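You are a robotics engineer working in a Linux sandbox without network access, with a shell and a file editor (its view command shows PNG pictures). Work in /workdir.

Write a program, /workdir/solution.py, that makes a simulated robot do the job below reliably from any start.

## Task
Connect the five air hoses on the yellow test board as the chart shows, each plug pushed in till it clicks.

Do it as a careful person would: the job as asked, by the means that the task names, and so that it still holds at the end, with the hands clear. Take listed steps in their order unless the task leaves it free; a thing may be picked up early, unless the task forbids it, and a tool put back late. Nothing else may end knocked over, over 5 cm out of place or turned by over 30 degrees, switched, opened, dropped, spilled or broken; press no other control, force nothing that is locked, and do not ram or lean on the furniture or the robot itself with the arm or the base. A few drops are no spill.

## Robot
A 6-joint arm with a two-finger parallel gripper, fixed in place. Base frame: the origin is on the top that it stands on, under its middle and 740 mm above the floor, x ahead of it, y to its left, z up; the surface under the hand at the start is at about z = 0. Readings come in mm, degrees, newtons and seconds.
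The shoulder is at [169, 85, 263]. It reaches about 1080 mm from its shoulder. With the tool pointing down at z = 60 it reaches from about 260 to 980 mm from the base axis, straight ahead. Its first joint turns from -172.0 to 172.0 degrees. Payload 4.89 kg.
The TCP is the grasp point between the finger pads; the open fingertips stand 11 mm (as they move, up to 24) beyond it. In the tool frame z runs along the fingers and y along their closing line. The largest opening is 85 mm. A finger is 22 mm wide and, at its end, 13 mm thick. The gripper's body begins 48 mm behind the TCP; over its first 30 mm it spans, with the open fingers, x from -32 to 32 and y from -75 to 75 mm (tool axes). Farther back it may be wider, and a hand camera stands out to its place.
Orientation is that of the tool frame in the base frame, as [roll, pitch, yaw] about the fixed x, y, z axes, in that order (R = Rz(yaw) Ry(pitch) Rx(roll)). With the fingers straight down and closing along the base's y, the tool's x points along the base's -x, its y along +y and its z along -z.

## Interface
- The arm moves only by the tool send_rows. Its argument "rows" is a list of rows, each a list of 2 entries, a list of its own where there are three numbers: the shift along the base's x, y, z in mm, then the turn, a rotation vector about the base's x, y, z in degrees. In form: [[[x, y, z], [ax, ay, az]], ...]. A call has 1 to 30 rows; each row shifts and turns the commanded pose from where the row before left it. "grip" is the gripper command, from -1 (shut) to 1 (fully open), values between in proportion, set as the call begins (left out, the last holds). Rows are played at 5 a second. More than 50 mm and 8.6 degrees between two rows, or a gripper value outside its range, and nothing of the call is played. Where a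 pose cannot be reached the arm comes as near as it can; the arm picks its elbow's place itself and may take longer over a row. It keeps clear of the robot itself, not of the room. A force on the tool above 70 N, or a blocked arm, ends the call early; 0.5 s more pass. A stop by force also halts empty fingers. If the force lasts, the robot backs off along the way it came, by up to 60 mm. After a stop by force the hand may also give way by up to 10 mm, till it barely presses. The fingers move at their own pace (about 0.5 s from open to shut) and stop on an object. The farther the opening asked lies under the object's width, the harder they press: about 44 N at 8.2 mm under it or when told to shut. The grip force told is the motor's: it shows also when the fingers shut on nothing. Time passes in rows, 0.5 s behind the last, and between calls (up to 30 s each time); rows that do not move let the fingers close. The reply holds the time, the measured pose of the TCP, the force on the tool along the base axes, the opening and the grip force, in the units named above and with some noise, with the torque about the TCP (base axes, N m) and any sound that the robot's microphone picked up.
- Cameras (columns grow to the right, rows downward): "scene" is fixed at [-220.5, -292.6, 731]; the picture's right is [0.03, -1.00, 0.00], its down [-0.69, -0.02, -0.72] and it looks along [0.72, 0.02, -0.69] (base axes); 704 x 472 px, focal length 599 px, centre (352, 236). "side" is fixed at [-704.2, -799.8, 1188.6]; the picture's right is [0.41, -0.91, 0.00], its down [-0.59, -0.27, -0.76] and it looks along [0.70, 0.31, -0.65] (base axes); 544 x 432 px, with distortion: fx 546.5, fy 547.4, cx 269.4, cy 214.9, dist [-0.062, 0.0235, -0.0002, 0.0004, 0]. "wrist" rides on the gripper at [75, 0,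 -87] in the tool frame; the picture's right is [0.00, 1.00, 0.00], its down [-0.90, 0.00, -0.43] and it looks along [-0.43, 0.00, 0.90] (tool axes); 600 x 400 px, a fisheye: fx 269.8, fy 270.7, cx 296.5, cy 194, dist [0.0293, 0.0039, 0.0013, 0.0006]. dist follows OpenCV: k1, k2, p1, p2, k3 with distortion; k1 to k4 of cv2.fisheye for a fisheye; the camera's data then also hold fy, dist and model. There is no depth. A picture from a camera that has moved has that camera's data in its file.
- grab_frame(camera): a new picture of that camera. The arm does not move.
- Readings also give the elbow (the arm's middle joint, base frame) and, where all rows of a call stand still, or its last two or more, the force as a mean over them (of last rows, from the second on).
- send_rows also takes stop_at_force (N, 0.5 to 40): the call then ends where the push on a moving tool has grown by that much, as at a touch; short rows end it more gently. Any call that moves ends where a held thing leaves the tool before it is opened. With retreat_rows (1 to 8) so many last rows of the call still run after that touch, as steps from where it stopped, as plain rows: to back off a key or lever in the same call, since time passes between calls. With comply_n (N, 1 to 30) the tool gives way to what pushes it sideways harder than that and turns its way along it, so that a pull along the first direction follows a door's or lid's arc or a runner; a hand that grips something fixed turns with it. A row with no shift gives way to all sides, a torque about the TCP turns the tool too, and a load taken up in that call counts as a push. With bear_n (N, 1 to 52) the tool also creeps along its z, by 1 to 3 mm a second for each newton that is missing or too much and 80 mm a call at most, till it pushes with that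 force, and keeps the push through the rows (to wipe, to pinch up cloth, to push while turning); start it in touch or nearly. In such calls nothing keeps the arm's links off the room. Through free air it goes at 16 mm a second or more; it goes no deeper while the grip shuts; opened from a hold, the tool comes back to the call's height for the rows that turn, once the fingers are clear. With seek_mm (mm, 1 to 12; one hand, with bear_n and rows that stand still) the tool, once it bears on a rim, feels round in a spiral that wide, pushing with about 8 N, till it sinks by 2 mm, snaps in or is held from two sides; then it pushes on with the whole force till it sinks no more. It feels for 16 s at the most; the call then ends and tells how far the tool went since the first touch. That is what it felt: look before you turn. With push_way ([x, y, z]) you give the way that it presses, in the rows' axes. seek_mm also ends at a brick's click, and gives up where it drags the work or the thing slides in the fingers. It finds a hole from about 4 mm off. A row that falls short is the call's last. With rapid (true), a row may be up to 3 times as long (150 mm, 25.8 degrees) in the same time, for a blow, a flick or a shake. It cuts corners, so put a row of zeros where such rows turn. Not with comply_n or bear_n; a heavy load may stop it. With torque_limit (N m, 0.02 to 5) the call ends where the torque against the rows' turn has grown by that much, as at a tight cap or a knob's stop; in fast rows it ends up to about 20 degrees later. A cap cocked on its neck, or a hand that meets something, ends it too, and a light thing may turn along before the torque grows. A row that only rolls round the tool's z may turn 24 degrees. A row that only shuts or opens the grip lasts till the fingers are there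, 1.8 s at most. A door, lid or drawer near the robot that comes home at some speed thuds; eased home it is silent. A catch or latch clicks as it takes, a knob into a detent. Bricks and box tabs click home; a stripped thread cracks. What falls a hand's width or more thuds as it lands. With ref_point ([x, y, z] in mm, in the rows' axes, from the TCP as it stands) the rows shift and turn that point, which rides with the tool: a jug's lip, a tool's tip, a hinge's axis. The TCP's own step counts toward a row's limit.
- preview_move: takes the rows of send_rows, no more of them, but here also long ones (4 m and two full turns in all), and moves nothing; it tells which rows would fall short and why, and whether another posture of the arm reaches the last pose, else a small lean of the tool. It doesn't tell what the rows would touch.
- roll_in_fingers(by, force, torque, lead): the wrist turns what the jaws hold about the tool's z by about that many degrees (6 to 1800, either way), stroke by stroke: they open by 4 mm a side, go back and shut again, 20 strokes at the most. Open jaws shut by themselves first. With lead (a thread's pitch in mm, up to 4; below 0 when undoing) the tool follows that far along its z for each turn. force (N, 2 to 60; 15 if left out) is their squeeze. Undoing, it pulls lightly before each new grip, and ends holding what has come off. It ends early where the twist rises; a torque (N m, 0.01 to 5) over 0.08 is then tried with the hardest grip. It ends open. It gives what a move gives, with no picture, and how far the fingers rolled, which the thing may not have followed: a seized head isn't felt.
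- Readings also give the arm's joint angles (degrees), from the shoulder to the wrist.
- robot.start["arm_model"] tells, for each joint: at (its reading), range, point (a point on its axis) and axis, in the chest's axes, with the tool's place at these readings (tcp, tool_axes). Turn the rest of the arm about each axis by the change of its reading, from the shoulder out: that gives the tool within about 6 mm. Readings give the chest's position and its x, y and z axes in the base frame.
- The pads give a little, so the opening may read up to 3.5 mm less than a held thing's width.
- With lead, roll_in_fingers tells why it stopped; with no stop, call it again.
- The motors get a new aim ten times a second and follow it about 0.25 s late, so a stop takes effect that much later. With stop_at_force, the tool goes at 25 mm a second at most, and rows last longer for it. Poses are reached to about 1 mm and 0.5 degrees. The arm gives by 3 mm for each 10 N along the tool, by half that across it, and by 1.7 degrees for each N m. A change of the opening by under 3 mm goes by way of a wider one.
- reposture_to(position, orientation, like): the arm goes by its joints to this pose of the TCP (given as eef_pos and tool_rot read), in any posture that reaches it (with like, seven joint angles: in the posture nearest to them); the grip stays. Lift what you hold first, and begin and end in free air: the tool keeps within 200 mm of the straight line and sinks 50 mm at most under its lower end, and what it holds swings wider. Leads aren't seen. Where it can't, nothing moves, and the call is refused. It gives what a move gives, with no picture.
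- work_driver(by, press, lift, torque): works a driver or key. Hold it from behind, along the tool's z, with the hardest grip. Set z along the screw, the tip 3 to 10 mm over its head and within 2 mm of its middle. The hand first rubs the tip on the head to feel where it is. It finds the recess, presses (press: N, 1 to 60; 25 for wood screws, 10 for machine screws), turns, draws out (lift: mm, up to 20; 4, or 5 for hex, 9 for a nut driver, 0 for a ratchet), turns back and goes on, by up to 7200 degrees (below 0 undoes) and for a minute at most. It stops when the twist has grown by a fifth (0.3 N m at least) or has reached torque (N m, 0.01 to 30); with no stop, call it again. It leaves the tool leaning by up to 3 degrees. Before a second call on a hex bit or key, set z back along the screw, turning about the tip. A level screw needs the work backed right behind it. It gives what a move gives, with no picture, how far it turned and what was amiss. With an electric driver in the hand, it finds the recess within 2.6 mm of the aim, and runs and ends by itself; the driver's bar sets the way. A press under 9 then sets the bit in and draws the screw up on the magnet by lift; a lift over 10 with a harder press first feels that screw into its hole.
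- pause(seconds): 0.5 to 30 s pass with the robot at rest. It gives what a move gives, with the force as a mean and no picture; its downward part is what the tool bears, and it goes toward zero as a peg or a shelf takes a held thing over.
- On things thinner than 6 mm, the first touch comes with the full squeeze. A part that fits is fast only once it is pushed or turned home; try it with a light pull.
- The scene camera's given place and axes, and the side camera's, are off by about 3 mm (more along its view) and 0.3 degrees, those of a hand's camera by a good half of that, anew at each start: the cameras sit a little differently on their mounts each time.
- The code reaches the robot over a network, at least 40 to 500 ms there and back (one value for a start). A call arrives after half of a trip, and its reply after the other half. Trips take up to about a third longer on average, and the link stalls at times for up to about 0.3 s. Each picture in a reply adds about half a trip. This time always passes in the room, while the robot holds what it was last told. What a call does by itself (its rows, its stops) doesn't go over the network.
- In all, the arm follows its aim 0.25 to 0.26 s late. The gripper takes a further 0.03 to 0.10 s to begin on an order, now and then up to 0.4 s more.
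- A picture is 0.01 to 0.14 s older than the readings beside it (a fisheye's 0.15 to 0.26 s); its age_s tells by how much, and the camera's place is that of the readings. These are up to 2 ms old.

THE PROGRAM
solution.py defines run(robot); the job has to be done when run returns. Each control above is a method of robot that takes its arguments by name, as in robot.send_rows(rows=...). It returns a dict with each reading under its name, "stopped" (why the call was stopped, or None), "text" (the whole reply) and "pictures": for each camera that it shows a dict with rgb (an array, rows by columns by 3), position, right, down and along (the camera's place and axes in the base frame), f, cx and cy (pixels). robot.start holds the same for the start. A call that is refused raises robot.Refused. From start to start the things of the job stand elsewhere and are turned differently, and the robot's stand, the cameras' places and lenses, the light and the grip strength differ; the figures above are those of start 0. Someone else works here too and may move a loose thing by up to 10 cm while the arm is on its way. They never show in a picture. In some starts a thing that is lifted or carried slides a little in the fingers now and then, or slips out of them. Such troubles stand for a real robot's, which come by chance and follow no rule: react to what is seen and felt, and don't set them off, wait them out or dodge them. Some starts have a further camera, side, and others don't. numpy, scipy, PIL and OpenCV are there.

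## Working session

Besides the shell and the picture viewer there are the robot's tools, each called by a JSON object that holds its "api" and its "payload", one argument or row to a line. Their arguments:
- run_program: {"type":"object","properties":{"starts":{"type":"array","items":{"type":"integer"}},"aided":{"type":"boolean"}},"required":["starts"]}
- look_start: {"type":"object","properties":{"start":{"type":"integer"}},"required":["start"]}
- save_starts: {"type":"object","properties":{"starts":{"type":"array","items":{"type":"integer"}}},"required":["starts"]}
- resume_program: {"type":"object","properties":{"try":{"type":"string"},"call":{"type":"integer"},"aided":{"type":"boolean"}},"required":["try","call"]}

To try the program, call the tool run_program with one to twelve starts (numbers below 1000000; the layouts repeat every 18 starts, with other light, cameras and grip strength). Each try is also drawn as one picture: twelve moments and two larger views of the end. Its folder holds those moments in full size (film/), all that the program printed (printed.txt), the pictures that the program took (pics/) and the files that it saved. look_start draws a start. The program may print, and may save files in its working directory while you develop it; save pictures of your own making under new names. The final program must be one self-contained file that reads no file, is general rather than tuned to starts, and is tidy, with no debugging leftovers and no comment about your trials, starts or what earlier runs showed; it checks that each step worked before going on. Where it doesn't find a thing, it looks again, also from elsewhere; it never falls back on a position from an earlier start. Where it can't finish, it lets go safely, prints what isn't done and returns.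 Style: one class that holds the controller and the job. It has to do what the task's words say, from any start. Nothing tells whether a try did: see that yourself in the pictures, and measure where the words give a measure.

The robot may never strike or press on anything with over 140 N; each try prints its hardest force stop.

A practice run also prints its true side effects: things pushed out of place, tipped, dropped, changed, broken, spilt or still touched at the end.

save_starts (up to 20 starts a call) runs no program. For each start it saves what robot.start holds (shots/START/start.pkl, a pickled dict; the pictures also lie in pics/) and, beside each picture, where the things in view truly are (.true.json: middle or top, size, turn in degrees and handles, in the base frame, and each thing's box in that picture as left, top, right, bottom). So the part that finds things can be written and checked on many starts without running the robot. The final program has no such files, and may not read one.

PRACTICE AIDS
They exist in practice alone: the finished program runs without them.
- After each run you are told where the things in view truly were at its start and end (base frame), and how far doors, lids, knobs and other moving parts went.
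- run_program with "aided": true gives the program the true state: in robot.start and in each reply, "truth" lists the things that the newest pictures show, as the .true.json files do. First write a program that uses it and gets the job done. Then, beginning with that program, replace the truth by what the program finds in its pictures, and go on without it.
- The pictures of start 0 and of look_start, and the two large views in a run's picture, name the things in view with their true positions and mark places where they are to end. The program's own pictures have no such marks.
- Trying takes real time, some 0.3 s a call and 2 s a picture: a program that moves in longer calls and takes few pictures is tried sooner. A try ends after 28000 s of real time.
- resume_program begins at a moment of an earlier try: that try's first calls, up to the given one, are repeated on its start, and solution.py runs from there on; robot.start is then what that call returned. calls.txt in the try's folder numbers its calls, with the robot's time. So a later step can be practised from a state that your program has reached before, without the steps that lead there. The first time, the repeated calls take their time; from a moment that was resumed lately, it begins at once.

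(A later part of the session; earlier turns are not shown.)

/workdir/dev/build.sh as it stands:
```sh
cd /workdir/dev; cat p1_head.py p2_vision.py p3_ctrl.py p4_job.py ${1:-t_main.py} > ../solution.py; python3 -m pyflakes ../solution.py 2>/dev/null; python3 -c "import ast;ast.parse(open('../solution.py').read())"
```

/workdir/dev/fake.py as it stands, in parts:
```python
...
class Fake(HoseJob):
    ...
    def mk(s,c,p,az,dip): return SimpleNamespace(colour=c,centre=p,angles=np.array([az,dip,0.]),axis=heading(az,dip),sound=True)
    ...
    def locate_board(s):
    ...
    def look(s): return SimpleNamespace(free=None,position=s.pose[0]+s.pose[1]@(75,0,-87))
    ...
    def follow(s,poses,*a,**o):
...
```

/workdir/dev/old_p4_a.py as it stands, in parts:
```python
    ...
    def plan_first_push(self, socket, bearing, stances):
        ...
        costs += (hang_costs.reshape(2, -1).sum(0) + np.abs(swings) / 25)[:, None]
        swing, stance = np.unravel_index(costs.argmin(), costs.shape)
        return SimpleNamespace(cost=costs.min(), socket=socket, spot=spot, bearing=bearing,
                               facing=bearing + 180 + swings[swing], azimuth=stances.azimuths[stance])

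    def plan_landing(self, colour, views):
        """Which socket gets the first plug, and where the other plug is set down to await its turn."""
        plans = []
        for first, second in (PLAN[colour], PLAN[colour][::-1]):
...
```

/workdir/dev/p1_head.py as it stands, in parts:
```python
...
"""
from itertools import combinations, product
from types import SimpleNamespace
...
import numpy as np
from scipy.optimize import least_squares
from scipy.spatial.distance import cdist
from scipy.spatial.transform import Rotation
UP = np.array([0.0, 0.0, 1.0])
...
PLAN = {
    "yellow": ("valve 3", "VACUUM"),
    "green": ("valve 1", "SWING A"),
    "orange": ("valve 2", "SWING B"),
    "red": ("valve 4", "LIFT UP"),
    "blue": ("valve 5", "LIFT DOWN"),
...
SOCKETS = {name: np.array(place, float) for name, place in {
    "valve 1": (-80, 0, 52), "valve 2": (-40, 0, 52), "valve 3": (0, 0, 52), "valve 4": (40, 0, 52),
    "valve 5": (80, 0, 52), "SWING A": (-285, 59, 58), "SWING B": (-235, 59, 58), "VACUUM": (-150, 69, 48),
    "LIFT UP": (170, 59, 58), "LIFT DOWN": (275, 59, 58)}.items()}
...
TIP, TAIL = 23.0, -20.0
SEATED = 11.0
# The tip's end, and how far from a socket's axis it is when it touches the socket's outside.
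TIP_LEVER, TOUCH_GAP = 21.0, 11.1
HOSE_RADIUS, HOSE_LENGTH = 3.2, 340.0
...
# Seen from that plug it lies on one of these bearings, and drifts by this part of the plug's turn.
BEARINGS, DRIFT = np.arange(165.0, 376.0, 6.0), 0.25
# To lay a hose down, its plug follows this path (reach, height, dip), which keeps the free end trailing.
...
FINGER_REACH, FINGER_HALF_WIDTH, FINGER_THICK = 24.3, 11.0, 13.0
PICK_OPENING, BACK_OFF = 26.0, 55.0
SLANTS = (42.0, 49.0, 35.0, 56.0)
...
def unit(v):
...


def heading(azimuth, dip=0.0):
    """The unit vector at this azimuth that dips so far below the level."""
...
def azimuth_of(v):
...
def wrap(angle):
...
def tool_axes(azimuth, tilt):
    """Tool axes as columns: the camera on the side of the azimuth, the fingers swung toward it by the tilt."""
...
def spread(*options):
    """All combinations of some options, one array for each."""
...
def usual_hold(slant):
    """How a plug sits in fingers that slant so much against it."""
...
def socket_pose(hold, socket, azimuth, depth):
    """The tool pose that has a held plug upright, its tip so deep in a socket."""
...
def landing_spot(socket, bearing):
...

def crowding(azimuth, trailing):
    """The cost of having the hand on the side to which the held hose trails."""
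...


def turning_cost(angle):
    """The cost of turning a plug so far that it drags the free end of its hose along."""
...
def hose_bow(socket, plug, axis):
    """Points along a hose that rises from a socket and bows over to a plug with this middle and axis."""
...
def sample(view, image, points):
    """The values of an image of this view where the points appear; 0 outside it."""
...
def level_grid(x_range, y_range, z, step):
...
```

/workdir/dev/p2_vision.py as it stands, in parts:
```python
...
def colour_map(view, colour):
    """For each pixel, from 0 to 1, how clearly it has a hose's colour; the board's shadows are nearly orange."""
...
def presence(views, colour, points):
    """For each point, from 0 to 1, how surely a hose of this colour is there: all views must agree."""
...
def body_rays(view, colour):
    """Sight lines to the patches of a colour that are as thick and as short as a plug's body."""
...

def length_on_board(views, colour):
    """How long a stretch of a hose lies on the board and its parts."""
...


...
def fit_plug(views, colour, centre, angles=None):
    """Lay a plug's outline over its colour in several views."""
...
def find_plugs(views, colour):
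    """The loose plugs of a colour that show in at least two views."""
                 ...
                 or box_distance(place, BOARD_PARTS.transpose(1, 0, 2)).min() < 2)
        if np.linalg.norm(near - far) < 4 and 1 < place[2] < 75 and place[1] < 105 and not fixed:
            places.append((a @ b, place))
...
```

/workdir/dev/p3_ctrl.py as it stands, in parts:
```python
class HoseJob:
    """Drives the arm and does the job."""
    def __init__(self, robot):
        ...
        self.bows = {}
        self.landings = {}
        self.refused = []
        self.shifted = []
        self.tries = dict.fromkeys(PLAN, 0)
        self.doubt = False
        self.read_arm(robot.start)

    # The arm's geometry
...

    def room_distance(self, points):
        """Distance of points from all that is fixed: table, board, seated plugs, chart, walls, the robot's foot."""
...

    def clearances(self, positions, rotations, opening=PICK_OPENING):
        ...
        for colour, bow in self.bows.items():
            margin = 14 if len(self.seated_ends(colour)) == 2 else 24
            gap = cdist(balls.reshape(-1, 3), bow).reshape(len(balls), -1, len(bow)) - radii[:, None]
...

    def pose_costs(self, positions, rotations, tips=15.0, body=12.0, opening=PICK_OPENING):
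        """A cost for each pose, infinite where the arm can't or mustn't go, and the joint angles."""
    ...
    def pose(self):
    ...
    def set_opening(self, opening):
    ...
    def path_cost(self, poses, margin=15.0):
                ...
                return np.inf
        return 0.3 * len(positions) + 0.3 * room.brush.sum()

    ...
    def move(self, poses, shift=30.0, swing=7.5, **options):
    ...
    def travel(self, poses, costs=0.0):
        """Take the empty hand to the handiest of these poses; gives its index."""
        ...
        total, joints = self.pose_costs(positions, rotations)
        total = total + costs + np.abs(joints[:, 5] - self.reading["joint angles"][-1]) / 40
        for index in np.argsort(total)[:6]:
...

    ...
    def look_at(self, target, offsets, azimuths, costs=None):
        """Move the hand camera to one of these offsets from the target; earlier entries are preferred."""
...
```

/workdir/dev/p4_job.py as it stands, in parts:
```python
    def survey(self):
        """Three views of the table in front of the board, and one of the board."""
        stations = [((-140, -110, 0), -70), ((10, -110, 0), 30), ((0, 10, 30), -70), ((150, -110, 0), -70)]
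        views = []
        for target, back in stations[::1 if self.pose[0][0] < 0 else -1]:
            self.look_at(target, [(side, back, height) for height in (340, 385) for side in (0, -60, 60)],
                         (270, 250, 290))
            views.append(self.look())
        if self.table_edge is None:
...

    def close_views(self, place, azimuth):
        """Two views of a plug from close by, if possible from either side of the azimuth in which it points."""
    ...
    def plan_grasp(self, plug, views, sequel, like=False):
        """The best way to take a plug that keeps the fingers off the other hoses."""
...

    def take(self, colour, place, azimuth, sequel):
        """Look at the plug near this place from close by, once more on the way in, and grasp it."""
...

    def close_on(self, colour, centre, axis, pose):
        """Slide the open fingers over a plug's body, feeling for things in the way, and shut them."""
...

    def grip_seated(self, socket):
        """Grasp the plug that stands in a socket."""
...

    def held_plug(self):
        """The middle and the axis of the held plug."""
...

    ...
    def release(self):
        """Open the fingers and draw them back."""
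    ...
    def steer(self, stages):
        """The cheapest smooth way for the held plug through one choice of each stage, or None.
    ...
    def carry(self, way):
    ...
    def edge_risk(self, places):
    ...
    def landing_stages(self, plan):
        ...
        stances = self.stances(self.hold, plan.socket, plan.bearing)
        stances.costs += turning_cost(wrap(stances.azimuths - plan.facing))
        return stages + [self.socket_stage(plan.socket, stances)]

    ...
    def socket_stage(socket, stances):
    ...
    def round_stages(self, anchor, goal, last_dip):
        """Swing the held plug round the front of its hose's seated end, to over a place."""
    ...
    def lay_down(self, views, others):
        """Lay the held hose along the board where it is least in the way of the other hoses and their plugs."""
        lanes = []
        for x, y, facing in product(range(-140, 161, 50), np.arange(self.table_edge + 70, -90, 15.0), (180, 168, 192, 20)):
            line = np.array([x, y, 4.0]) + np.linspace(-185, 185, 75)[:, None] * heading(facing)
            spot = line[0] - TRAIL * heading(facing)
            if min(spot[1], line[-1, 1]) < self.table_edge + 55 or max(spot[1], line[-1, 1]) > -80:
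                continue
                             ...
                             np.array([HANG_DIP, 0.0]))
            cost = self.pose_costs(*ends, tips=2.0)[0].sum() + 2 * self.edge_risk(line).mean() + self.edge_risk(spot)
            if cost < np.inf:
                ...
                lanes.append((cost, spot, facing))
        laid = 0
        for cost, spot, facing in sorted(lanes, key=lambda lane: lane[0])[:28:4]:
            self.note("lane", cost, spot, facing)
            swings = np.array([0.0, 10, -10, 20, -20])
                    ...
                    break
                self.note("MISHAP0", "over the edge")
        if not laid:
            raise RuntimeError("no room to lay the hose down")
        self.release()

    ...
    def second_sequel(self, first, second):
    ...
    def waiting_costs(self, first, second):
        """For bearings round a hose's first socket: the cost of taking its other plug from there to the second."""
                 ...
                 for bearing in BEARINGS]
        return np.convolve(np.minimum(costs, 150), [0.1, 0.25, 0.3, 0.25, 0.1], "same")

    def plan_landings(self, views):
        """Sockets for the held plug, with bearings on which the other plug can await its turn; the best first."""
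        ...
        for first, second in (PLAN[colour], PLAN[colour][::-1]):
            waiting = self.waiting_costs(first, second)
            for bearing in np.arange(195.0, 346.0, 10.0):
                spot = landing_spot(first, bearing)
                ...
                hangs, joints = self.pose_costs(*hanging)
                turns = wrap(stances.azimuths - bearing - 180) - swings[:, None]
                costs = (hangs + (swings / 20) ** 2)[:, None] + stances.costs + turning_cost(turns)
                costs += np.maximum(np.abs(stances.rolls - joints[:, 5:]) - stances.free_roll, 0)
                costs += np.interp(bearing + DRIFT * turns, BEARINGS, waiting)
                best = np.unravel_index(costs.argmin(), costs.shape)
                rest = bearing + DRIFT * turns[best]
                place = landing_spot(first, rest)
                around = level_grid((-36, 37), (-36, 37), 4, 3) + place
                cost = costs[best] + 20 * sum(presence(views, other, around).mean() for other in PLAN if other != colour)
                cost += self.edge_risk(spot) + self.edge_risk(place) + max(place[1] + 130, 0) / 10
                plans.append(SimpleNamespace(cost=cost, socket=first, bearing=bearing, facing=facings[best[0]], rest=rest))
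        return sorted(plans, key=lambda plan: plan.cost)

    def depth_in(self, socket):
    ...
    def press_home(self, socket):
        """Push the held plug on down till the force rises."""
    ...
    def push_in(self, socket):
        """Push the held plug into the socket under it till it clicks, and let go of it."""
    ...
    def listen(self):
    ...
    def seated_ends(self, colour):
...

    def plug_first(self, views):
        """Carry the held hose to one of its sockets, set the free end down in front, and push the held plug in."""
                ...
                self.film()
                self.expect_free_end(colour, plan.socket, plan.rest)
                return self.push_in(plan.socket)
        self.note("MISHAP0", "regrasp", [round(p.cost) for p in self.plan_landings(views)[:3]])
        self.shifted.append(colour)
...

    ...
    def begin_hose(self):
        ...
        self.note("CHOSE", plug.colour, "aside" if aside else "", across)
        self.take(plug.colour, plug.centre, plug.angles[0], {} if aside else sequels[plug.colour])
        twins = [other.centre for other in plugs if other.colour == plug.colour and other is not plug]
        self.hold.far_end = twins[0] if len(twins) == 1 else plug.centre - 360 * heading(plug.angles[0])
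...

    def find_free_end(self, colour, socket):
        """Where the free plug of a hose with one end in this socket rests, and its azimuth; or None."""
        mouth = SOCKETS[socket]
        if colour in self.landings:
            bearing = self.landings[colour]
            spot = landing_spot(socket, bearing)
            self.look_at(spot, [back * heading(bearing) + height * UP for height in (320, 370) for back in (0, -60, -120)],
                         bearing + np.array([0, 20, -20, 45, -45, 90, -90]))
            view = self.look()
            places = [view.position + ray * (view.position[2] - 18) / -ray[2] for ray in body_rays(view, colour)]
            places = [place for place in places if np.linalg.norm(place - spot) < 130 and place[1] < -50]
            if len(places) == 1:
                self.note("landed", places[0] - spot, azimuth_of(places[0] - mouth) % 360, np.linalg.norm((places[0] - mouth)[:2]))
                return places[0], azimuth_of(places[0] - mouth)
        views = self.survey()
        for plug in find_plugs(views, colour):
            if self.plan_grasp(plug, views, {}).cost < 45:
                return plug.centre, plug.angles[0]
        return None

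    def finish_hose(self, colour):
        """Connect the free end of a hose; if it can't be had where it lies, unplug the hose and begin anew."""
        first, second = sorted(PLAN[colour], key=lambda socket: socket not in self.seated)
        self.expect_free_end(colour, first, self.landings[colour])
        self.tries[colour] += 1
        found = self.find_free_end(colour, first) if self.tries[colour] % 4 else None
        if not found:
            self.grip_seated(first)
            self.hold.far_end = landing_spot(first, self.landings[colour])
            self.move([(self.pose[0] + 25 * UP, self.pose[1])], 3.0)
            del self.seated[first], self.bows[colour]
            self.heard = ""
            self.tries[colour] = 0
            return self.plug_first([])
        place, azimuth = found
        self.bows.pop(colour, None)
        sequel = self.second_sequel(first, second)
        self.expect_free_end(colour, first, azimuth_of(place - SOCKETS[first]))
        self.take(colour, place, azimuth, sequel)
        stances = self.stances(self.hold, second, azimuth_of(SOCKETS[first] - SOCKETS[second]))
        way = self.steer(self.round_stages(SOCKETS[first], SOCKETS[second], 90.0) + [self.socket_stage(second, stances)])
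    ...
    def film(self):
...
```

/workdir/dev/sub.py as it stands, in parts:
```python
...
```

View /tmp/a.png

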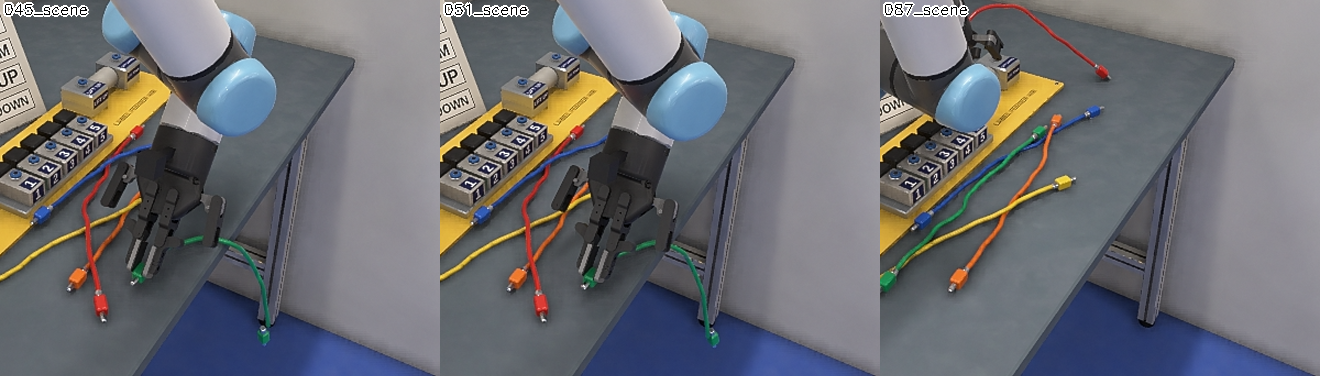

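```bash
cd /workdir/dev; cp p4_job.py old_p4_c.py; cat fake.py; cat fakeall.sh; cat o12.py; cat t_exp.py | head -40
```

```text
"""kinematic stand-in: python3 fake.py seed layouts..."""
import sys,json,time,os
from viz import *
import solution as S
LAY={}
def truth(n):
    T={}
    for cam in ('side','scene','wrist'):
        f=f'../shots/{n}/pics/000_{cam}.true.json'
        if os.path.exists(f):
            t=json.load(open(f)); t=t if isinstance(t,list) else t.get('things',t)
            for x in t: T[(x['name'],tuple(x['centre']))]=x
    return list(T.values())
def frame(n):
    f=f'/tmp/frame{n}.pkl'
    if not os.path.exists(f):
        st=pickle.load(open(f'../shots/{n}/start.pkl','rb'))
        V=[make_view(p) for k,p in st['pictures'].items() if k!='wrist']
        sc,mid,yaw=find_yellow_board(V,[])
        yaw=90.0 if abs(yaw-90)<30 else 0.0
        best=max((match_sockets(v,mid,yaw) for v in V),key=lambda b:b[0])
        o=best[1] if abs(wrap(best[2]-yaw))<5 else mid-turn(UP,yaw)@(0,28,0)
        pickle.dump((o,yaw),open(f,'wb'))
    return pickle.load(open(f,'rb'))
class Fake(HoseJob):
    def __init__(s,n,seed,verbose):
        st=pickle.load(open(f'../shots/{n}/start.pkl','rb')); s.rng=np.random.default_rng(seed*100+n); s.verbose=verbose
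        super().__init__(SimpleNamespace(start=st,Refused=KeyError)); s.reading=dict(st); s.truth=None; s.n=n
        s.origin,yaw=frame(n); s.axes=turn(UP,yaw); s.board_found=True; s.table_edge=-300.; s.opening=26.; s.worst=99; s.lines=[]
        s.P={}
        for c in PLAN:
            q=[(np.array(x['centre'])-s.origin)@s.axes for x in truth(n) if x['name']==c+' hose plug']
            q=[p for p in q if p[2]>0 and p[1]<-50] if seed==0 else []
            if len(q)<2:
                m=np.array([s.rng.uniform(-80,100),s.rng.uniform(-220,-120),7]); h=heading(s.rng.uniform(-12,12)); q=[m+190*h,m-190*h]
            s.P[c]=[s.mk(c,np.r_[q[i][:2],7],azimuth_of(q[i]-q[1-i])+s.rng.normal()*12,0) for i in (0,1)]
        S.find_plugs=lambda views,c:list(s.P[c]); S.fit_plug=lambda views,c,centre,a=None:min(s.P[c],key=lambda p:np.linalg.norm(p.centre-centre))
        S.length_on_board=lambda *a:0; S.touched_volume=lambda v,c,ce,p:np.zeros(len(p)); S.presence=lambda v,c,p:np.zeros(p.shape[:-1])
    def mk(s,c,p,az,dip): return SimpleNamespace(colour=c,centre=p,angles=np.array([az,dip,0.]),axis=heading(az,dip),sound=True)
    def send(s,rows,**o):
        r=s.reading; p=np.array(r['eef_pos'],float); R=Rotation.from_euler('xyz',r['tool_rot'],degrees=True); PP=[];RR=[]
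        for a,b in rows:
            assert np.linalg.norm(a)<=50 and np.linalg.norm(b)<=8.6,(a,b)
            p=p+a; R=Rotation.from_rotvec(b,degrees=True)*R; PP.append((p-s.origin)@s.axes); RR.append(s.axes.T@R.as_matrix())
        room=s.clearances(np.array(PP),np.array(RR),s.opening)
        J=np.vstack([np.delete(r['joint angles'],2),room.joints])
        if room.spare.min()<0 or room.body.min()<2 or np.abs(np.diff(J,axis=0)).max()>25: s.note('MISHAP','BAD',room.spare.min(),room.body.min(),np.abs(np.diff(J,axis=0)).max())
        if room.brush.max()>35: s.note('brush',room.brush.max())
        s.worst=min(s.worst,room.body.min())
        r.update(eef_pos=p,tool_rot=R.as_euler('xyz',degrees=True),time_s=r['time_s']+.2*len(rows)+.7); r['joint angles']=np.insert(room.joints[-1],2,0)
        if 'grip' in o: r['opening']=14. if o['grip']<-.99 else (o['grip']+1)*42.5
        if 'stop_at_force' in o and s.hold and 3<o['stop_at_force']<5: s.heard+=' snap'
    def locate_board(s):
        p,r=s.pose; s.move([(np.r_[p[:2],340],r)])
    def look(s): return SimpleNamespace(free=None,position=s.pose[0]+s.pose[1]@(75,0,-87))
    def film(s): pass
    def keep(s,*a,**k): pass
    def tell(s,p): pass
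    def check_hold(s): pass
    def follow(s,poses,*a,**o):
        if o.get('stop_at_force')==2.0:
            p,r=poses[0]; HoseJob.follow(s,[(p+14.1*unit(s.pose[0]-p),r)],*a,**o); return 'touch'
        return HoseJob.follow(s,poses,*a,**o)
    def hangs_over_edge(s,c): return False
    def inspect(s):
        S.sample=lambda *a:0; HoseJob.inspect(s); S.sample=sample
    def expect_free_end(s,c,sock,b):
        super().expect_free_end(c,sock,b)
        if sock not in s.seated or s.hold:
            b+=s.rng.normal()*10; s.P[c]=[s.mk(c,SOCKETS[sock]*(1,1,0)+s.rng.uniform(250,295)*heading(b)+17*UP,b+s.rng.normal()*15-(6 if b>270 else -6),s.rng.uniform(34,45))]
    def release(s):
        if s.hold and s.held_plug()[0][2]<30:
            c,a=s.held_plug(); col=s.hold.colour; c[2]=7
            s.P[col]=[s.mk(col,c,azimuth_of(a),0),s.mk(col,c-377*unit(a*(1,1,0)),azimuth_of(-a),0)]
        super().release()
    def find_free_end(s,c,sock):
        b=s.landings[c]
        s.look_at(landing_spot(sock,b),[back*heading(b)+h*UP for h in (320,370) for back in (0,-60,-120)],b+np.array([0,20,-20,45,-45,90,-90]))
        return s.P[c][0].centre,s.P[c][0].angles[0]
    def note(s,*t):
        line=f"{s.n}[{s.reading['time_s']:.0f}] "+" ".join(str(np.round(np.asarray(x,float),1).tolist() if isinstance(x,(np.ndarray,float,np.floating)) else x) for x in t)
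        s.lines.append(line)
        if t[0]=='landing': s.lc=getattr(s,'lc',[])+[f'{t[2][-3:]}:{t[1]:.0f}']
        if t[0]=='SEATED': line+=' '+' '.join(s.lc)
        if s.verbose or t[0] in ('MISHAP','MISHAP0','SEATED','steer fails at','brush'): print(line[:200])
if __name__=='__main__':
    seed=int(sys.argv[1]); L=[int(a) for a in sys.argv[2:]]
    for n in L:
        t=time.time(); j=Fake(n,seed,len(L)==1); j.work()
export OMP_NUM_THREADS=1 OPENBLAS_NUM_THREADS=1; sh build.sh
(python3 fake.py $1 0 1 2 3 4 5 6 7 8 > /tmp/f1 2>&1 &  python3 fake.py $1 9 10 11 12 13 14 15 16 17 > /tmp/f2 2>&1; wait); cat /tmp/f1 /tmp/f2
from fake import *
n=int(sys.argv[1]); colour=sys.argv[2]; done=sys.argv[3].split(',')
j=Fake(n,0,False)
for c in done:
    if c in PLAN:
        for s in PLAN[c]: j.seated[s]=c
        j.bows[c]=hose_bow(PLAN[c][0],SOCKETS[PLAN[c][1]]+SEATED*UP,-UP)
j.hold=usual_hold(42.); j.hold.colour=colour
for first,second in (PLAN[colour],PLAN[colour][::-1]):
    sequel=j.second_sequel(first,second)
    st=j.stances(j.hold,first)
    print(first,'stances',' '.join(f'{a:.0f}:{c:.0f}' for a,c in zip(st.azimuths[::2],st.costs[::2]) if c<80))
    for sl in SLANTS: print('  second',second,sl,' '.join(f'{a:.0f}:{c:.0f}' for a,c in zip(sequel[sl].azimuths[::2],sequel[sl].costs[::2]) if c<80))
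    print('  grasp',' '.join(f"{b}:{j.grasp_choices(landing_spot(first,b)+18*UP,b,42.,sequel)[0].min():.0f}" for b in range(185,356,10)))
print([(round(p[0]),p[1],p[2],round(p[3])) for p in j.plan_landings([])[:8]])


class Exp(HoseJob):
    def far(self):
        truth = self.robot.grab_frame(camera="scene").get("truth")
        centre, axis = self.held_plug()
        T = [(np.array(t["centre"]) - self.origin) @ self.axes for t in truth if t["name"] == self.hold.colour + " hose plug"]
        T = [q for q in T if np.linalg.norm(q - centre) > 40]
        az = azimuth_of(self.pose[1][:, 0])
        self.note("  far", centre.round(), round(az), [np.array([(q - centre) @ heading(az), (q - centre) @ heading(az + 90), q[2]]).round().tolist() for q in T], [q.round().tolist() for q in T])

    def carry(self, way):
        self.move(way[:1], 10.0, settle=0)
        for a, b in ((1, 5), (5, 6), (6, 13), (13, 14), (14, 15), (15, 17), (17, 99)):
            self.move(way[a:b], 18.0, 6.0, settle=0)
            self.far()

    def work(self):
        self.locate_board()
        for colour in ("blue", "blue", "blue", "orange", "green", "red"):
            views = self.survey()
            plugs = find_plugs(views, colour)
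            grasps = sorted((self.plan_grasp(plug, views, {}) for plug in plugs), key=lambda grasp: grasp.cost)
            if not grasps or grasps[0].cost > 40:
                self.note("skip", colour)
                continue
            plug = grasps[0].plug
            self.note("CHOSE", colour)
            try:
                self.take(colour, plug.centre, plug.angles[0], {})
                twins = [other.centre for other in plugs if other is not plug]
                self.hold.far_end = twins[0] if len(twins) == 1 else plug.centre - 360 * heading(plug.angles[0])
                self.lay_down(views, [])
            except RuntimeError as e:
                self.note("MISHAP", e)
                self.recover()


def run(robot):
    Exp(robot).work()
```

```bash
cd /workdir/dev; cat > /tmp/e1.py <<'E'
import sys; sys.path.insert(0,'/workdir/dev')
from sub import *
sub('p1_head.py',
("TIP_LEVER, TOUCH_GAP = 21.0, 11.1","TIP_LEVER, TOUCH_GAP = 21.0, 10.8"),
("SEATED = 11.0\n","# How high over its socket's mouth a seated plug has the middle of its body, and that of its metal collar.\nSEATED, COLLAR = 11.0, 27.0\n"),
("from scipy.optimize import least_squares\n","from scipy.ndimage import gaussian_filter1d\nfrom scipy.optimize import least_squares\n"),
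("DRIFT = np.arange(165.0, 376.0, 6.0), 0.25","DRIFT = np.arange(165.0, 376.0, 6.0), 0.26"),
("def crowding(",'''def bearing_of(socket, place):
    return wrap(azimuth_of(place - SOCKETS[socket]) - 270) + 270


def crowding('''))
sub('p2_vision.py',
("np.linalg.norm(near - far) < 4 and","np.linalg.norm(near - far) < 5 and"),
("def length_on_board(",'''def collar_rise(view, colour, mouth):
    """How far the plug in a socket stands above its seat, by its bare collar, and how well that shows (up to 1)."""
    step = 0.2
    front = unit((view.position - mouth) * (1, 1, 0))
    heights, sides = np.arange(-13, 23.1, step)[:, None, None], np.arange(-5, 5.1, step)[:, None]
    points = mouth + 4 * front + (COLLAR + heights) * UP + sides * np.cross(UP, front)
    image = 2 * sample(view, colour_map(view, colour), points) - 1
    pattern = np.outer(np.where(np.abs(np.arange(-9, 9.1, step)) < 4, -1, 1), np.ones(15)).astype(np.float32)
    scores = cv2.matchTemplate(image, pattern, cv2.TM_CCORR) / pattern.size
    rows = np.nonzero(scores > scores.max() - 0.06)[0]
    return step * rows.mean() - 4, scores.max()


def length_on_board('''))
sub('p3_ctrl.py',
("margin = 14 if len(self.seated_ends(colour)) == 2 else 24","margin = 14 if len(self.seated_ends(colour)) == 2 else 30"),
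("0.3 * len(positions) + 0.3 * room.brush.sum()","0.3 * len(positions) + 0.6 * room.brush.sum()"),
("total = total + costs + np.abs(joints","total = 3 * total + costs + np.abs(joints"),
("        self.shifted = []\n","        self.shifted = []\n        self.botched = []\n        self.pressed = []\n        self.setbacks = 0\n"))
f='p4_job.py'
sub(f,
("""        views = []
        for target, back in stations[::1 if self.pose[0][0] < 0 else -1]:
            self.look_at(target, [(side, back, height) for height in (340, 385) for side in (0, -60, 60)],
                         (270, 250, 290))
""","""        sides = np.roll((0, -60, 60), self.setbacks)
        views = []
        for target, back in stations[::1 if self.pose[0][0] < 0 else -1]:
            self.look_at(target, [(side, back, height) for height in (340, 385) for side in sides], (270, 250, 290))
"""))
between(f,"    def take(","    def close_on(",'''    def take(self, colour, place, azimuth, sequel, limit=np.inf):
        """Look at the plug near this place from close by, once more on the way in, and grasp it if that is handy."""
        for _ in range(3):
            views = self.close_views(place, azimuth)
            plugs = [plug for plug in find_plugs(views, colour) if np.linalg.norm(plug.centre - place) < 110]
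            if not plugs:
                self.keep("lost", views=views, colour=colour, place=place)
                self.note("MISHAP0", "not seen", colour)
                azimuth += 30
                continue
            plug = min(plugs, key=lambda plug: np.linalg.norm(plug.centre - place))
            place, azimuth = plug.centre, plug.angles[0]
            with self.ignoring(colour):
                grasp = self.plan_grasp(plug, views, sequel)
            if not grasp.cost < limit:
                self.keep("dear", views=views, colour=colour, place=place)
                self.tell(plug)
                self.note("dear", grasp.cost, limit, grasp.touches)
                return False
            position, rotation = grasp.pose
            self.travel([(position - BACK_OFF * rotation[:, 2], rotation)])
            views.append(self.look())
            plug = fit_plug(views, colour, plug.centre, plug.angles)
            self.tell(plug)
            self.keep("take", plug=plug, views=views)
            if plug and plug.sound and np.linalg.norm(plug.centre - place) < 4:
                with self.ignoring(colour):
                    grasp = self.plan_grasp(plug, views, sequel, like=True)
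                self.note("grasp", grasp.cost, grasp.touches)
                if grasp.cost < np.inf:
                    self.close_on(colour, grasp.centre, grasp.axis, grasp.pose)
                    self.bows.pop(colour, None)
                    return True
        return False

''')
between(f,"    def grip_seated(","    def held_plug(",'''    def grip_seated(self, socket, rise=0.0):
        """Grasp the plug that stands in a socket, so far above its seat."""
        colour, hold = self.seated[socket], usual_hold(SLANTS[0])
        bow = self.bows[colour]
        with self.ignoring(colour, socket):
            stances = self.stances(hold, socket, azimuth_of(bow[len(bow) // 2] - SOCKETS[socket]))
            self.note("grip seated", socket, rise, stances.costs.min(), stances.azimuths[stances.costs.argmin()])
        if stances.costs.min() == np.inf:
            raise RuntimeError(f"the plug in {socket} can't be reached")
        position, rotation = socket_pose(hold, socket, stances.azimuths[stances.costs.argmin()], TIP - SEATED - rise - 2)
        with self.ignoring(None, socket):
            self.travel([(position - BACK_OFF * rotation[:, 2], rotation)])
        try:
            self.close_on(colour, SOCKETS[socket] + (SEATED + rise) * UP, -UP, (position, rotation))
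        finally:
            if self.reading["opening"] < 5:
                del self.seated[socket]

''')
sub(f,
("""        stances.costs += turning_cost(wrap(stances.azimuths - plan.facing))
""","""        stances.costs += ((stances.azimuths - plan.azimuth) / 15) ** 2
"""),
("np.arange(self.table_edge + 70, -90, 15.0), (180, 168, 192, 20)):","np.arange(-95.0, self.table_edge + 115, -12.0), (180, 170, 190, 20)):"),
("if min(spot[1], line[-1, 1]) < self.table_edge + 55 or max(spot[1], line[-1, 1]) > -80:","if min(spot[1] - 60, line[-1, 1]) < self.table_edge + 60 or max(spot[1], line[-1, 1]) > -80:"),
("[0].sum() + 2 * self.edge_risk(line).mean() + self.edge_risk(spot)","[0].sum() + self.edge_risk(line[-1]) - spot[1] / 40"),
("""        laid = 0
        for cost, spot, facing in sorted(lanes, key=lambda lane: lane[0])[:28:4]:
""","""        laid, least_y = 0, self.table_edge
        for cost, spot, facing in sorted(lanes, key=lambda lane: lane[0])[::2]:
            if spot[1] < least_y:
                continue
"""),
("""                self.note("MISHAP0", "over the edge")
""","""                self.note("MISHAP0", "over the edge")
                least_y = min(spot[1] + 50, -110)
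"""),
("""        return np.convolve(np.minimum(costs, 150), [0.1, 0.25, 0.3, 0.25, 0.1], "same")
""","""        return np.minimum(costs, 120)
"""),
("            waiting = self.waiting_costs(first, second)\n","            waiting = gaussian_filter1d(self.waiting_costs(first, second), 1.8)\n"),
("""                turns = wrap(stances.azimuths - bearing - 180) - swings[:, None]
                costs = (hangs + (swings / 20) ** 2)[:, None] + stances.costs + turning_cost(turns)
""","""                turns = wrap(stances.azimuths - bearing - 180)
                costs = (hangs + (swings / 15) ** 2)[:, None] + stances.costs + turning_cost(turns)
"""),
("""                best = np.unravel_index(costs.argmin(), costs.shape)
                rest = bearing + DRIFT * turns[best]
                place = landing_spot(first, rest)
                around = level_grid((-36, 37), (-36, 37), 4, 3) + place
                cost = costs[best] + 20 * sum(presence(views, other, around).mean() for other in PLAN if other != colour)
                cost += self.edge_risk(spot) + self.edge_risk(place) + max(place[1] + 130, 0) / 10
                plans.append(SimpleNamespace(cost=cost, socket=first, bearing=bearing, facing=facings[best[0]], rest=rest))
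""","""                swing, stance = np.unravel_index(costs.argmin(), costs.shape)
                rest = bearing + DRIFT * turns[stance]
                cost = costs.min() + self.edge_risk(spot) + self.spot_cost(colour, landing_spot(first, rest), views)
                cost += 40 * sum(socket == first and abs(old - bearing) < 25 for socket, old in self.botched)
                plans.append(SimpleNamespace(cost=cost, socket=first, bearing=bearing, facing=facings[swing], rest=rest,
                                             azimuth=stances.azimuths[stance]))
"""),
("    def plan_landings(",'''    def spot_cost(self, colour, spot, views):
        """How ill a free plug rests in a spot: among other hoses, near the table's edge or near the board."""
        around = level_grid((-36, 37), (-36, 37), 4, 3) + spot
        clutter = sum(presence(views, other, around).mean() for other in PLAN if other != colour)
        return 20 * clutter + self.edge_risk(spot) + max(spot[1] + 130, 0) / 10

    def resting_costs(self, colour, views):
        """For bearings round a hose's seated end: the cost of leaving its free plug there."""
        first, second = self.sockets_of(colour)
        with self.ignoring(colour):
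            waiting = gaussian_filter1d(self.waiting_costs(first, second), 1.2)
        return waiting + [self.spot_cost(colour, spot, views) for spot in landing_spot(first, BEARINGS)]

    def plan_landings('''),
("""    def plug_first(self, views):""",'''    def sockets_of(self, colour):
        """The two sockets of a hose, one that has its plug coming first."""
        return sorted(PLAN[colour], key=lambda socket: socket not in self.seated)

    def plug_first(self, views):'''),
("""                self.expect_free_end(colour, plan.socket, plan.rest)
""","""                self.expect_free_end(colour, plan.socket, plan.rest)
                self.planned[colour] = (plan.socket, plan.bearing)
"""),
("""        self.take(plug.colour, plug.centre, plug.angles[0], {} if aside else sequels[plug.colour])
""","""        if not self.take(plug.colour, plug.centre, plug.angles[0], {} if aside else sequels[plug.colour]):
            self.refused.append(plug.centre)
            raise RuntimeError(f"the {plug.colour} plug could not be made out or reached")
"""),
)
sub('p3_ctrl.py',("        self.botched = []\n","        self.planned = {}\n        self.botched = []\n"),
("        self.landings = {}\n","        self.landings = dict.fromkeys(PLAN, 270.0)\n"),
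("    def room_distance(",'''    @contextmanager
    def ignoring(self, colour, socket=None):
        """Leave the bow of a hose, and the plug in a socket, out of the clearances for a while."""
        bows, seated = self.bows, self.seated
        self.bows = {other: bow for other, bow in bows.items() if other != colour}
        self.seated = {other: hose for other, hose in seated.items() if other != socket}
        try:
            yield
        finally:
            self.bows, self.seated = bows, seated

    def room_distance('''))
sub('p1_head.py',("from itertools","from contextlib import contextmanager\nfrom itertools"))
between(f,"    def find_free_end(","    # DEV",'''    def find_free_end(self, colour, socket):
        """Where the free plug of a hose with one end in this socket rests, or None; and the views that were taken."""
        bearing = self.landings[colour]
        spot = landing_spot(socket, bearing)
        self.look_at(spot, [back * heading(bearing) + height * UP for height in (320, 370) for back in (0, -60, -120)],
                     bearing + np.array([0, 20, -20, 45, -45, 90, -90]))
        view = self.look()
        self.keep("landed", views=[view], colour=colour)
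        places = [view.position + ray * (view.position[2] - 18) / -ray[2] for ray in body_rays(view, colour)]
        places = [place for place in places if 200 < np.linalg.norm((place - SOCKETS[socket])[:2]) < 330
                  and np.linalg.norm(place - spot) < 250 and self.table_edge - 20 < place[1] < 0]
        if len(places) == 1:
            self.note("landed", places[0] - spot, bearing_of(socket, places[0]), np.linalg.norm((places[0] - SOCKETS[socket])[:2]))
            return places[0], [view]
        self.note("MISHAP0", "free end not at once", len(places))
        views = self.survey() + [view]
        places = [plug.centre for plug in find_plugs(views, colour)] + places
        return min(places, key=lambda place: np.linalg.norm(place - spot), default=None), views

    def sweep(self, colour, place, costs):
        """Push the bow of a hose round its seated end with shut fingers, till its free plug rests in a better spot."""
        socket = self.sockets_of(colour)[0]
        foot, start = SOCKETS[socket] * (1, 1, 0), bearing_of(socket, place)
        reach = np.linalg.norm((place - foot)[:2])
        insets, azimuths, tilts = spread((50, 80, 110), range(0, 360, 20), (0, 20, -20))
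        rotations = tool_axes(azimuths, tilts)
        for goal in BEARINGS[np.argsort(costs + np.abs(BEARINGS - start) / 5)[:10]]:
            side, track = np.sign(goal - start), foot + reach * heading(np.linspace(start, goal, 9))
            if abs(goal - start) < 12 or track[:, 1].min() < min(self.table_edge + 45, place[1] - 1):
                continue
            arc = np.r_[start - 14 * side, np.linspace(start - 14 * side, goal, 6), goal - 5 * side, goal - 8 * side]
            path = [foot + np.outer(reach - insets, heading(bearing)) + np.outer(0.7 * insets - 7 + lift, UP)
                    - FINGER_REACH * rotations[:, :, 2] for bearing, lift in zip(arc, [80] + [0] * 7 + [80])]
            with self.ignoring(colour):
                total, joints = zip(*[self.pose_costs(positions, rotations) for positions in path])
            total = np.mean(total, 0) + insets / 6 + np.abs(tilts) / 10 + crowding(azimuths, start + 180)
            total[np.ptp(np.array(joints)[:, :, 5], axis=0) > 90] = np.inf
            total += self.pose_costs(path[0], rotations)[0] / 4
            best = total.argmin()
            if total[best] < np.inf:
                self.note("MISHAP0", "sweep", colour, start, goal, total[best], insets[best], azimuths[best], tilts[best])
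                way = [(positions[best], rotations[best]) for positions in path]
                self.travel(way[:1])
                self.set_opening(2.0)
                self.move(way[1:], 10.0)
                self.set_opening(PICK_OPENING)
                return self.expect_free_end(colour, socket, goal)
        raise RuntimeError(f"the {colour} hose can't be swept to a better spot")

    def replug(self, colour):
        """Pull the one seated plug of a hose out again, and begin that hose anew."""
        socket = self.sockets_of(colour)[0]
        self.note("MISHAP0", "replug", colour)
        self.botched.append(self.planned[colour])
        self.tries[colour] = 0
        self.grip_seated(socket)
        self.hold.far_end = landing_spot(socket, self.landings[colour])
        del self.seated[socket], self.bows[colour]
        self.listen()
        self.move([(self.pose[0] + 25 * UP, self.pose[1])], 3.0)
        self.heard = ""
        self.plug_first([])

    def finish_hose(self, colour):
        """Connect the free end of a hose; if it can't be had where it rests, move it or begin the hose anew."""
        first, second = self.sockets_of(colour)
        self.expect_free_end(colour, first, self.landings[colour])
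        self.tries[colour] += 1
        place, views = self.find_free_end(colour, first)
        if place is None or self.tries[colour] > 6:
            return self.replug(colour)
        bearing = bearing_of(first, place)
        self.expect_free_end(colour, first, bearing)
        costs = self.resting_costs(colour, views)
        with self.ignoring(colour):
            sequel = self.second_sequel(first, second)
        if not self.take(colour, place, bearing, sequel, costs.min() + 15 + 12 * self.tries[colour] - FORCE * (self.tries[colour] == 1)):
            return self.sweep(colour, place, costs)
        stances = self.stances(self.hold, second, azimuth_of(SOCKETS[first] - SOCKETS[second]))
        way = self.steer(self.round_stages(SOCKETS[first], SOCKETS[second], 90.0) + [self.socket_stage(second, stances)])
        if not way:
            raise RuntimeError(f"no clear way to {second}")
        self.carry(way)
        self.push_in(second)
        self.bows[colour] = hose_bow(first, SOCKETS[second] + SEATED * UP, -UP)
        self.film()

    def inspect(self):
        """Look at the seated plugs; press again on those that stand high or don't show. Tells whether all were home."""
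        slopes, distances, azimuths = spread((13, 21, 30), (195, 235), (270, 250, 290, 232, 308))
        views = []
        for target in ((-260, 59, 85), (-125, 35, 80), (-20, 0, 80), (60, 0, 80), (222, 59, 85)):
            self.look_at(target, heading(azimuths, -slopes) * distances[:, None], (270, 250, 290, 232, 308),
                         slopes + distances / 10 + np.abs(azimuths - 270) / 10)
            views.append(self.look())
        self.keep("inspect", views=views)
        suspects = {}
        for socket, colour in self.seated.items():
            collar = SOCKETS[socket] + COLLAR * UP
            sights = [collar_rise(view, colour, SOCKETS[socket]) for view in views
                      if sample(view, view.free, collar) > 0.9 and np.linalg.norm(view.position - collar) < 290]
            rises = [rise for rise, score in sights if score > 0.5]
            self.note("inspect", socket, np.round(sights, 1))
            if not rises and (self.doubt or socket not in self.pressed):
                suspects[socket] = 0.0
            elif rises and np.median(rises) > 0.9 + self.pressed.count(socket):
                suspects[socket] = np.median(rises)
        self.doubt = False
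        for socket, rise in suspects.items():
            self.note("MISHAP0", "press again", socket, rise)
            self.pressed.append(socket)
            self.grip_seated(socket, rise)
            self.press_home(socket)
            self.release()
        return not suspects

    def put_down(self):
        """Put the held plug back on the table."""
        colour = self.hold.colour
        if not self.seated_ends(colour):
            return self.lay_down([], [])
        socket = self.sockets_of(colour)[0]
        costs = self.resting_costs(colour, []) + np.abs(BEARINGS - self.landings[colour]) / 10
        swings = np.arange(-60.0, 61.0, 10.0)
        for bearing in BEARINGS[np.argsort(costs)[:12:2]]:
            spot = landing_spot(socket, bearing)
            way = self.steer(self.round_stages(SOCKETS[socket], spot, 42.0) + [
                (spot + height * UP, bearing + swings, 42.0, np.abs(swings) / 10) for height in (90, 55, 24)])
            if way:
                self.note("put down", bearing)
                self.carry(way)
                return self.expect_free_end(colour, socket, bearing)
        raise RuntimeError("no clear way back to the table")

    def recover(self):
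        """After a setback: put down what is still held, open the fingers and draw back."""
        self.setbacks += 1
        self.bows = {colour: bow for colour, bow in self.bows.items() if self.seated_ends(colour)}
        self.rest(2)
        try:
            if (self.hold and self.reading["opening"] > 9 and self.held_plug()[0][2] > 30
                    and all(self.depth_in(socket) < 0 for socket in self.seated_ends(self.hold.colour)
                            if np.linalg.norm((self.held_plug()[0] - SOCKETS[socket])[:2]) < 10)):
                self.put_down()
        except RuntimeError as trouble:
            print(f"A hose could not be put down as planned: {trouble}")
        self.hold = None
        self.set_opening(PICK_OPENING)
        position, rotation = self.pose
        if position[2] < 250:
            self.follow([(position - BACK_OFF * rotation[:, 2], rotation)], 12.0)

    def step(self):
        """Do the next piece of the job; tells whether all is done."""
        ends = {colour: len(self.seated_ends(colour)) for colour in PLAN}
        self.listen()
        if self.doubt or len(self.seated) == len(SOCKETS):
            return self.inspect() and len(self.seated) == len(SOCKETS)
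        if 1 in ends.values():
            self.finish_hose(min(ends, key=lambda colour: ends[colour] != 1))
        else:
            self.begin_hose()
        return False

    def work(self):
        self.locate_board()
        done = False
        for _ in range(30):
            try:
                done = self.step()
            except (RuntimeError, self.robot.Refused) as trouble:
                self.note("MISHAP", str(trouble)[:120])
                self.film()
                self.recover()
            if done or self.setbacks > 7:
                break
        self.look_at((0, -100, 0), [(x, -70, 385) for x in (0, 100, -100)], (270, 250, 290))
        self.note("SEATED", len(self.seated), done, "setbacks", self.setbacks)

''')
sub('t_main.py',("def run(robot):","FORCE = 0\n\n\ndef run(robot):"))
# fake
between('fake.py',"    def inspect(s):","    def expect_free_end",'''    def inspect(s):
        S.sample=lambda *a:1; S.collar_rise=lambda *a:((1.5 if not s.pressed and os.environ.get('PRESS') else 0),1); r=HoseJob.inspect(s); S.sample=sample; return r
    def sweep(s,c,place,costs):
        HoseJob.sweep(s,c,place,costs); b=s.landings[c]+s.rng.normal()*4
        s.P[c]=[s.mk(c,SOCKETS[s.sockets_of(c)[0]]*(1,1,0)+s.rng.uniform(250,295)*heading(b)+17*UP,b+s.rng.normal()*12,s.rng.uniform(34,45))]
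''')
sub('fake.py',("return s.P[c][0].centre,s.P[c][0].angles[0]","return s.P[c][0].centre,[]"),("S.presence=","S.FORCE=float(os.environ.get('FORCE',0)); S.presence="))
E
python3 /tmp/e1.py && sh build.sh && time FORCE=100 PRESS=1 python3 fake.py 0 0 2>&1 | grep -v "steer\|feel\|lean\|push\|press F\|hold" | cut -c1-170
```

```text
0[11] grasps yellow[-284, -188, 7]=2 yellow[98, -178, 7]=2 green[116, -193, 7]=2 green[-261, -243, 7]=2 orange[-127, -226, 7]=2 orange[254, -200, 7]=2 red[-145, -164, 7]=
0[11] CHOSE yellow  []
0[19] grasp 2.0 {}
0[24] landing 4.2 valve 3 235.0 -14.3
0[75] dear 0.5 -72.5 {}
0[75] MISHAP0 sweep yellow 218.5 231.0 8.5 50.0 140.0 0.0
0[99] grasp 0.5 {}
0[140] grasps orange[-127, -226, 7]=2 orange[254, -200, 7]=2 red[-145, -164, 7]=2 blue[-200, -196, 7]=2 green[116, -193, 7]=2 green[-261, -243, 7]=2 blue[182, -194, 7]=6 
0[140] CHOSE red  []
0[148] grasp 2.0 {}
0[154] landing 3.4 valve 4 225.0 -11.7
0[205] dear 0.5 -72.5 {}
0[205] MISHAP0 sweep red 227.0 213.0 8.3 50.0 140.0 0.0
0[209] brush 37.0
0[229] grasp 0.5 {}
0[275] grasps orange[-127, -226, 7]=2 orange[254, -200, 7]=2 blue[-200, -196, 7]=2 green[116, -193, 7]=2 green[-261, -243, 7]=2 blue[182, -194, 7]=6
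0[275] CHOSE blue  []
0[283] grasp 2.0 {}
0[289] landing 9.5 valve 5 225.0 -10.4
0[339] dear 0.3 -72.7 {}
0[339] MISHAP0 sweep blue 216.8 231.0 8.3 50.0 140.0 0.0
0[363] grasp 0.3 {}
0[409] grasps orange[-127, -226, 7]=2 orange[254, -200, 7]=2 green[116, -193, 7]=2 green[-261, -243, 7]=2
0[409] CHOSE green  []
0[423] grasp 2.2 {}
0[428] landing 36.1 valve 1 305.0 24.7
0[484] dear 24.3 -45.2 {}
0[484] MISHAP0 sweep green 328.4 315.0 8.3 50.0 0.0 0.0
0[506] grasp 26.1 {}
0[561] grasps orange[-127, -226, 7]=6 orange[254, -200, 7]=6
0[561] CHOSE orange  []
0[569] grasp 6.1 {}
0[575] landing 78.9 valve 2 305.0 33.8
0[629] dear 80.7 -59.9 {}
0[629] MISHAP0 sweep orange 335.7 309.0 8.3 50.0 280.0 0.0
0[658] grasp 12.8 {}
0[707] inspect valve 3 [[1.5, 1.0], [1.5, 1.0], [1.5, 1.0], [1.5, 1.0], [1.5, 1.0]]
0[707] inspect VACUUM [[1.5, 1.0], [1.5, 1.0]]
0[707] inspect valve 4 [[1.5, 1.0], [1.5, 1.0], [1.5, 1.0], [1.5, 1.0], [1.5, 1.0]]
0[707] inspect LIFT UP [[1.5, 1.0], [1.5, 1.0], [1.5, 1.0]]
0[707] inspect valve 5 [[1.5, 1.0], [1.5, 1.0], [1.5, 1.0], [1.5, 1.0]]
0[707] inspect LIFT DOWN [[1.5, 1.0]]
0[707] inspect valve 1 [[1.5, 1.0], [1.5, 1.0], [1.5, 1.0], [1.5, 1.0]]
0[707] inspect SWING A [[1.5, 1.0], [1.5, 1.0]]
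0[707] inspect valve 2 [[1.5, 1.0], [1.5, 1.0], [1.5, 1.0], [1.5, 1.0]]
0[707] inspect SWING B [[1.5, 1.0], [1.5, 1.0]]
0[707] MISHAP0 press again valve 3 1.5
0[707] grip seated valve 3 1.5 4.5 270.0
0[721] MISHAP0 press again VACUUM 1.5
0[721] grip seated VACUUM 1.5 34.8 265.0
0[730] MISHAP BAD 17.1 0.6 0.2
0[733] MISHAP BAD 17.1 0.6 0.0
0[736] MISHAP0 press again valve 4 1.5
0[736] grip seated valve 4 1.5 4.5 270.0
0[751] MISHAP0 press again LIFT UP 1.5
0[751] grip seated LIFT UP 1.5 5.4 285.0
0[766] MISHAP0 press again valve 5 1.5
0[766] grip seated valve 5 1.5 0.7 295.0
0[779] MISHAP0 press again LIFT DOWN 1.5
0[779] grip seated LIFT DOWN 1.5 0.3 280.0
0[793] MISHAP0 press again valve 1 1.5
0[793] grip seated valve 1 1.5 0.7 245.0
0[809] MISHAP0 press again SWING A 1.5
0[809] grip seated SWING A 1.5 inf 130.0
0[809] MISHAP the plug in SWING A can't be reached
0[825] inspect valve 3 [[0.0, 1.0], [0.0, 1.0], [0.0, 1.0], [0.0, 1.0], [0.0, 1.0]]
0[825] inspect VACUUM [[0.0, 1.0], [0.0, 1.0]]
0[825] inspect valve 4 [[0.0, 1.0], [0.0, 1.0], [0.0, 1.0], [0.0, 1.0], [0.0, 1.0]]
0[825] inspect LIFT UP [[0.0, 1.0], [0.0, 1.0], [0.0, 1.0]]
0[825] inspect valve 5 [[0.0, 1.0], [0.0, 1.0], [0.0, 1.0], [0.0, 1.0]]
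0[825] inspect LIFT DOWN [[0.0, 1.0]]
0[825] inspect valve 1 [[0.0, 1.0], [0.0, 1.0], [0.0, 1.0], [0.0, 1.0]]
0[825] inspect SWING A [[0.0, 1.0], [0.0, 1.0]]
0[825] inspect valve 2 [[0.0, 1.0], [0.0, 1.0], [0.0, 1.0], [0.0, 1.0]]
0[825] inspect SWING B [[0.0, 1.0], [0.0, 1.0]]
0[828] SEATED 10 True setbacks 1 e 3:4 e 4:3 e 5:9 e 1:36 e 2:79
real	1m5.943s
user	1m5.368s
sys	0m0.585s
```

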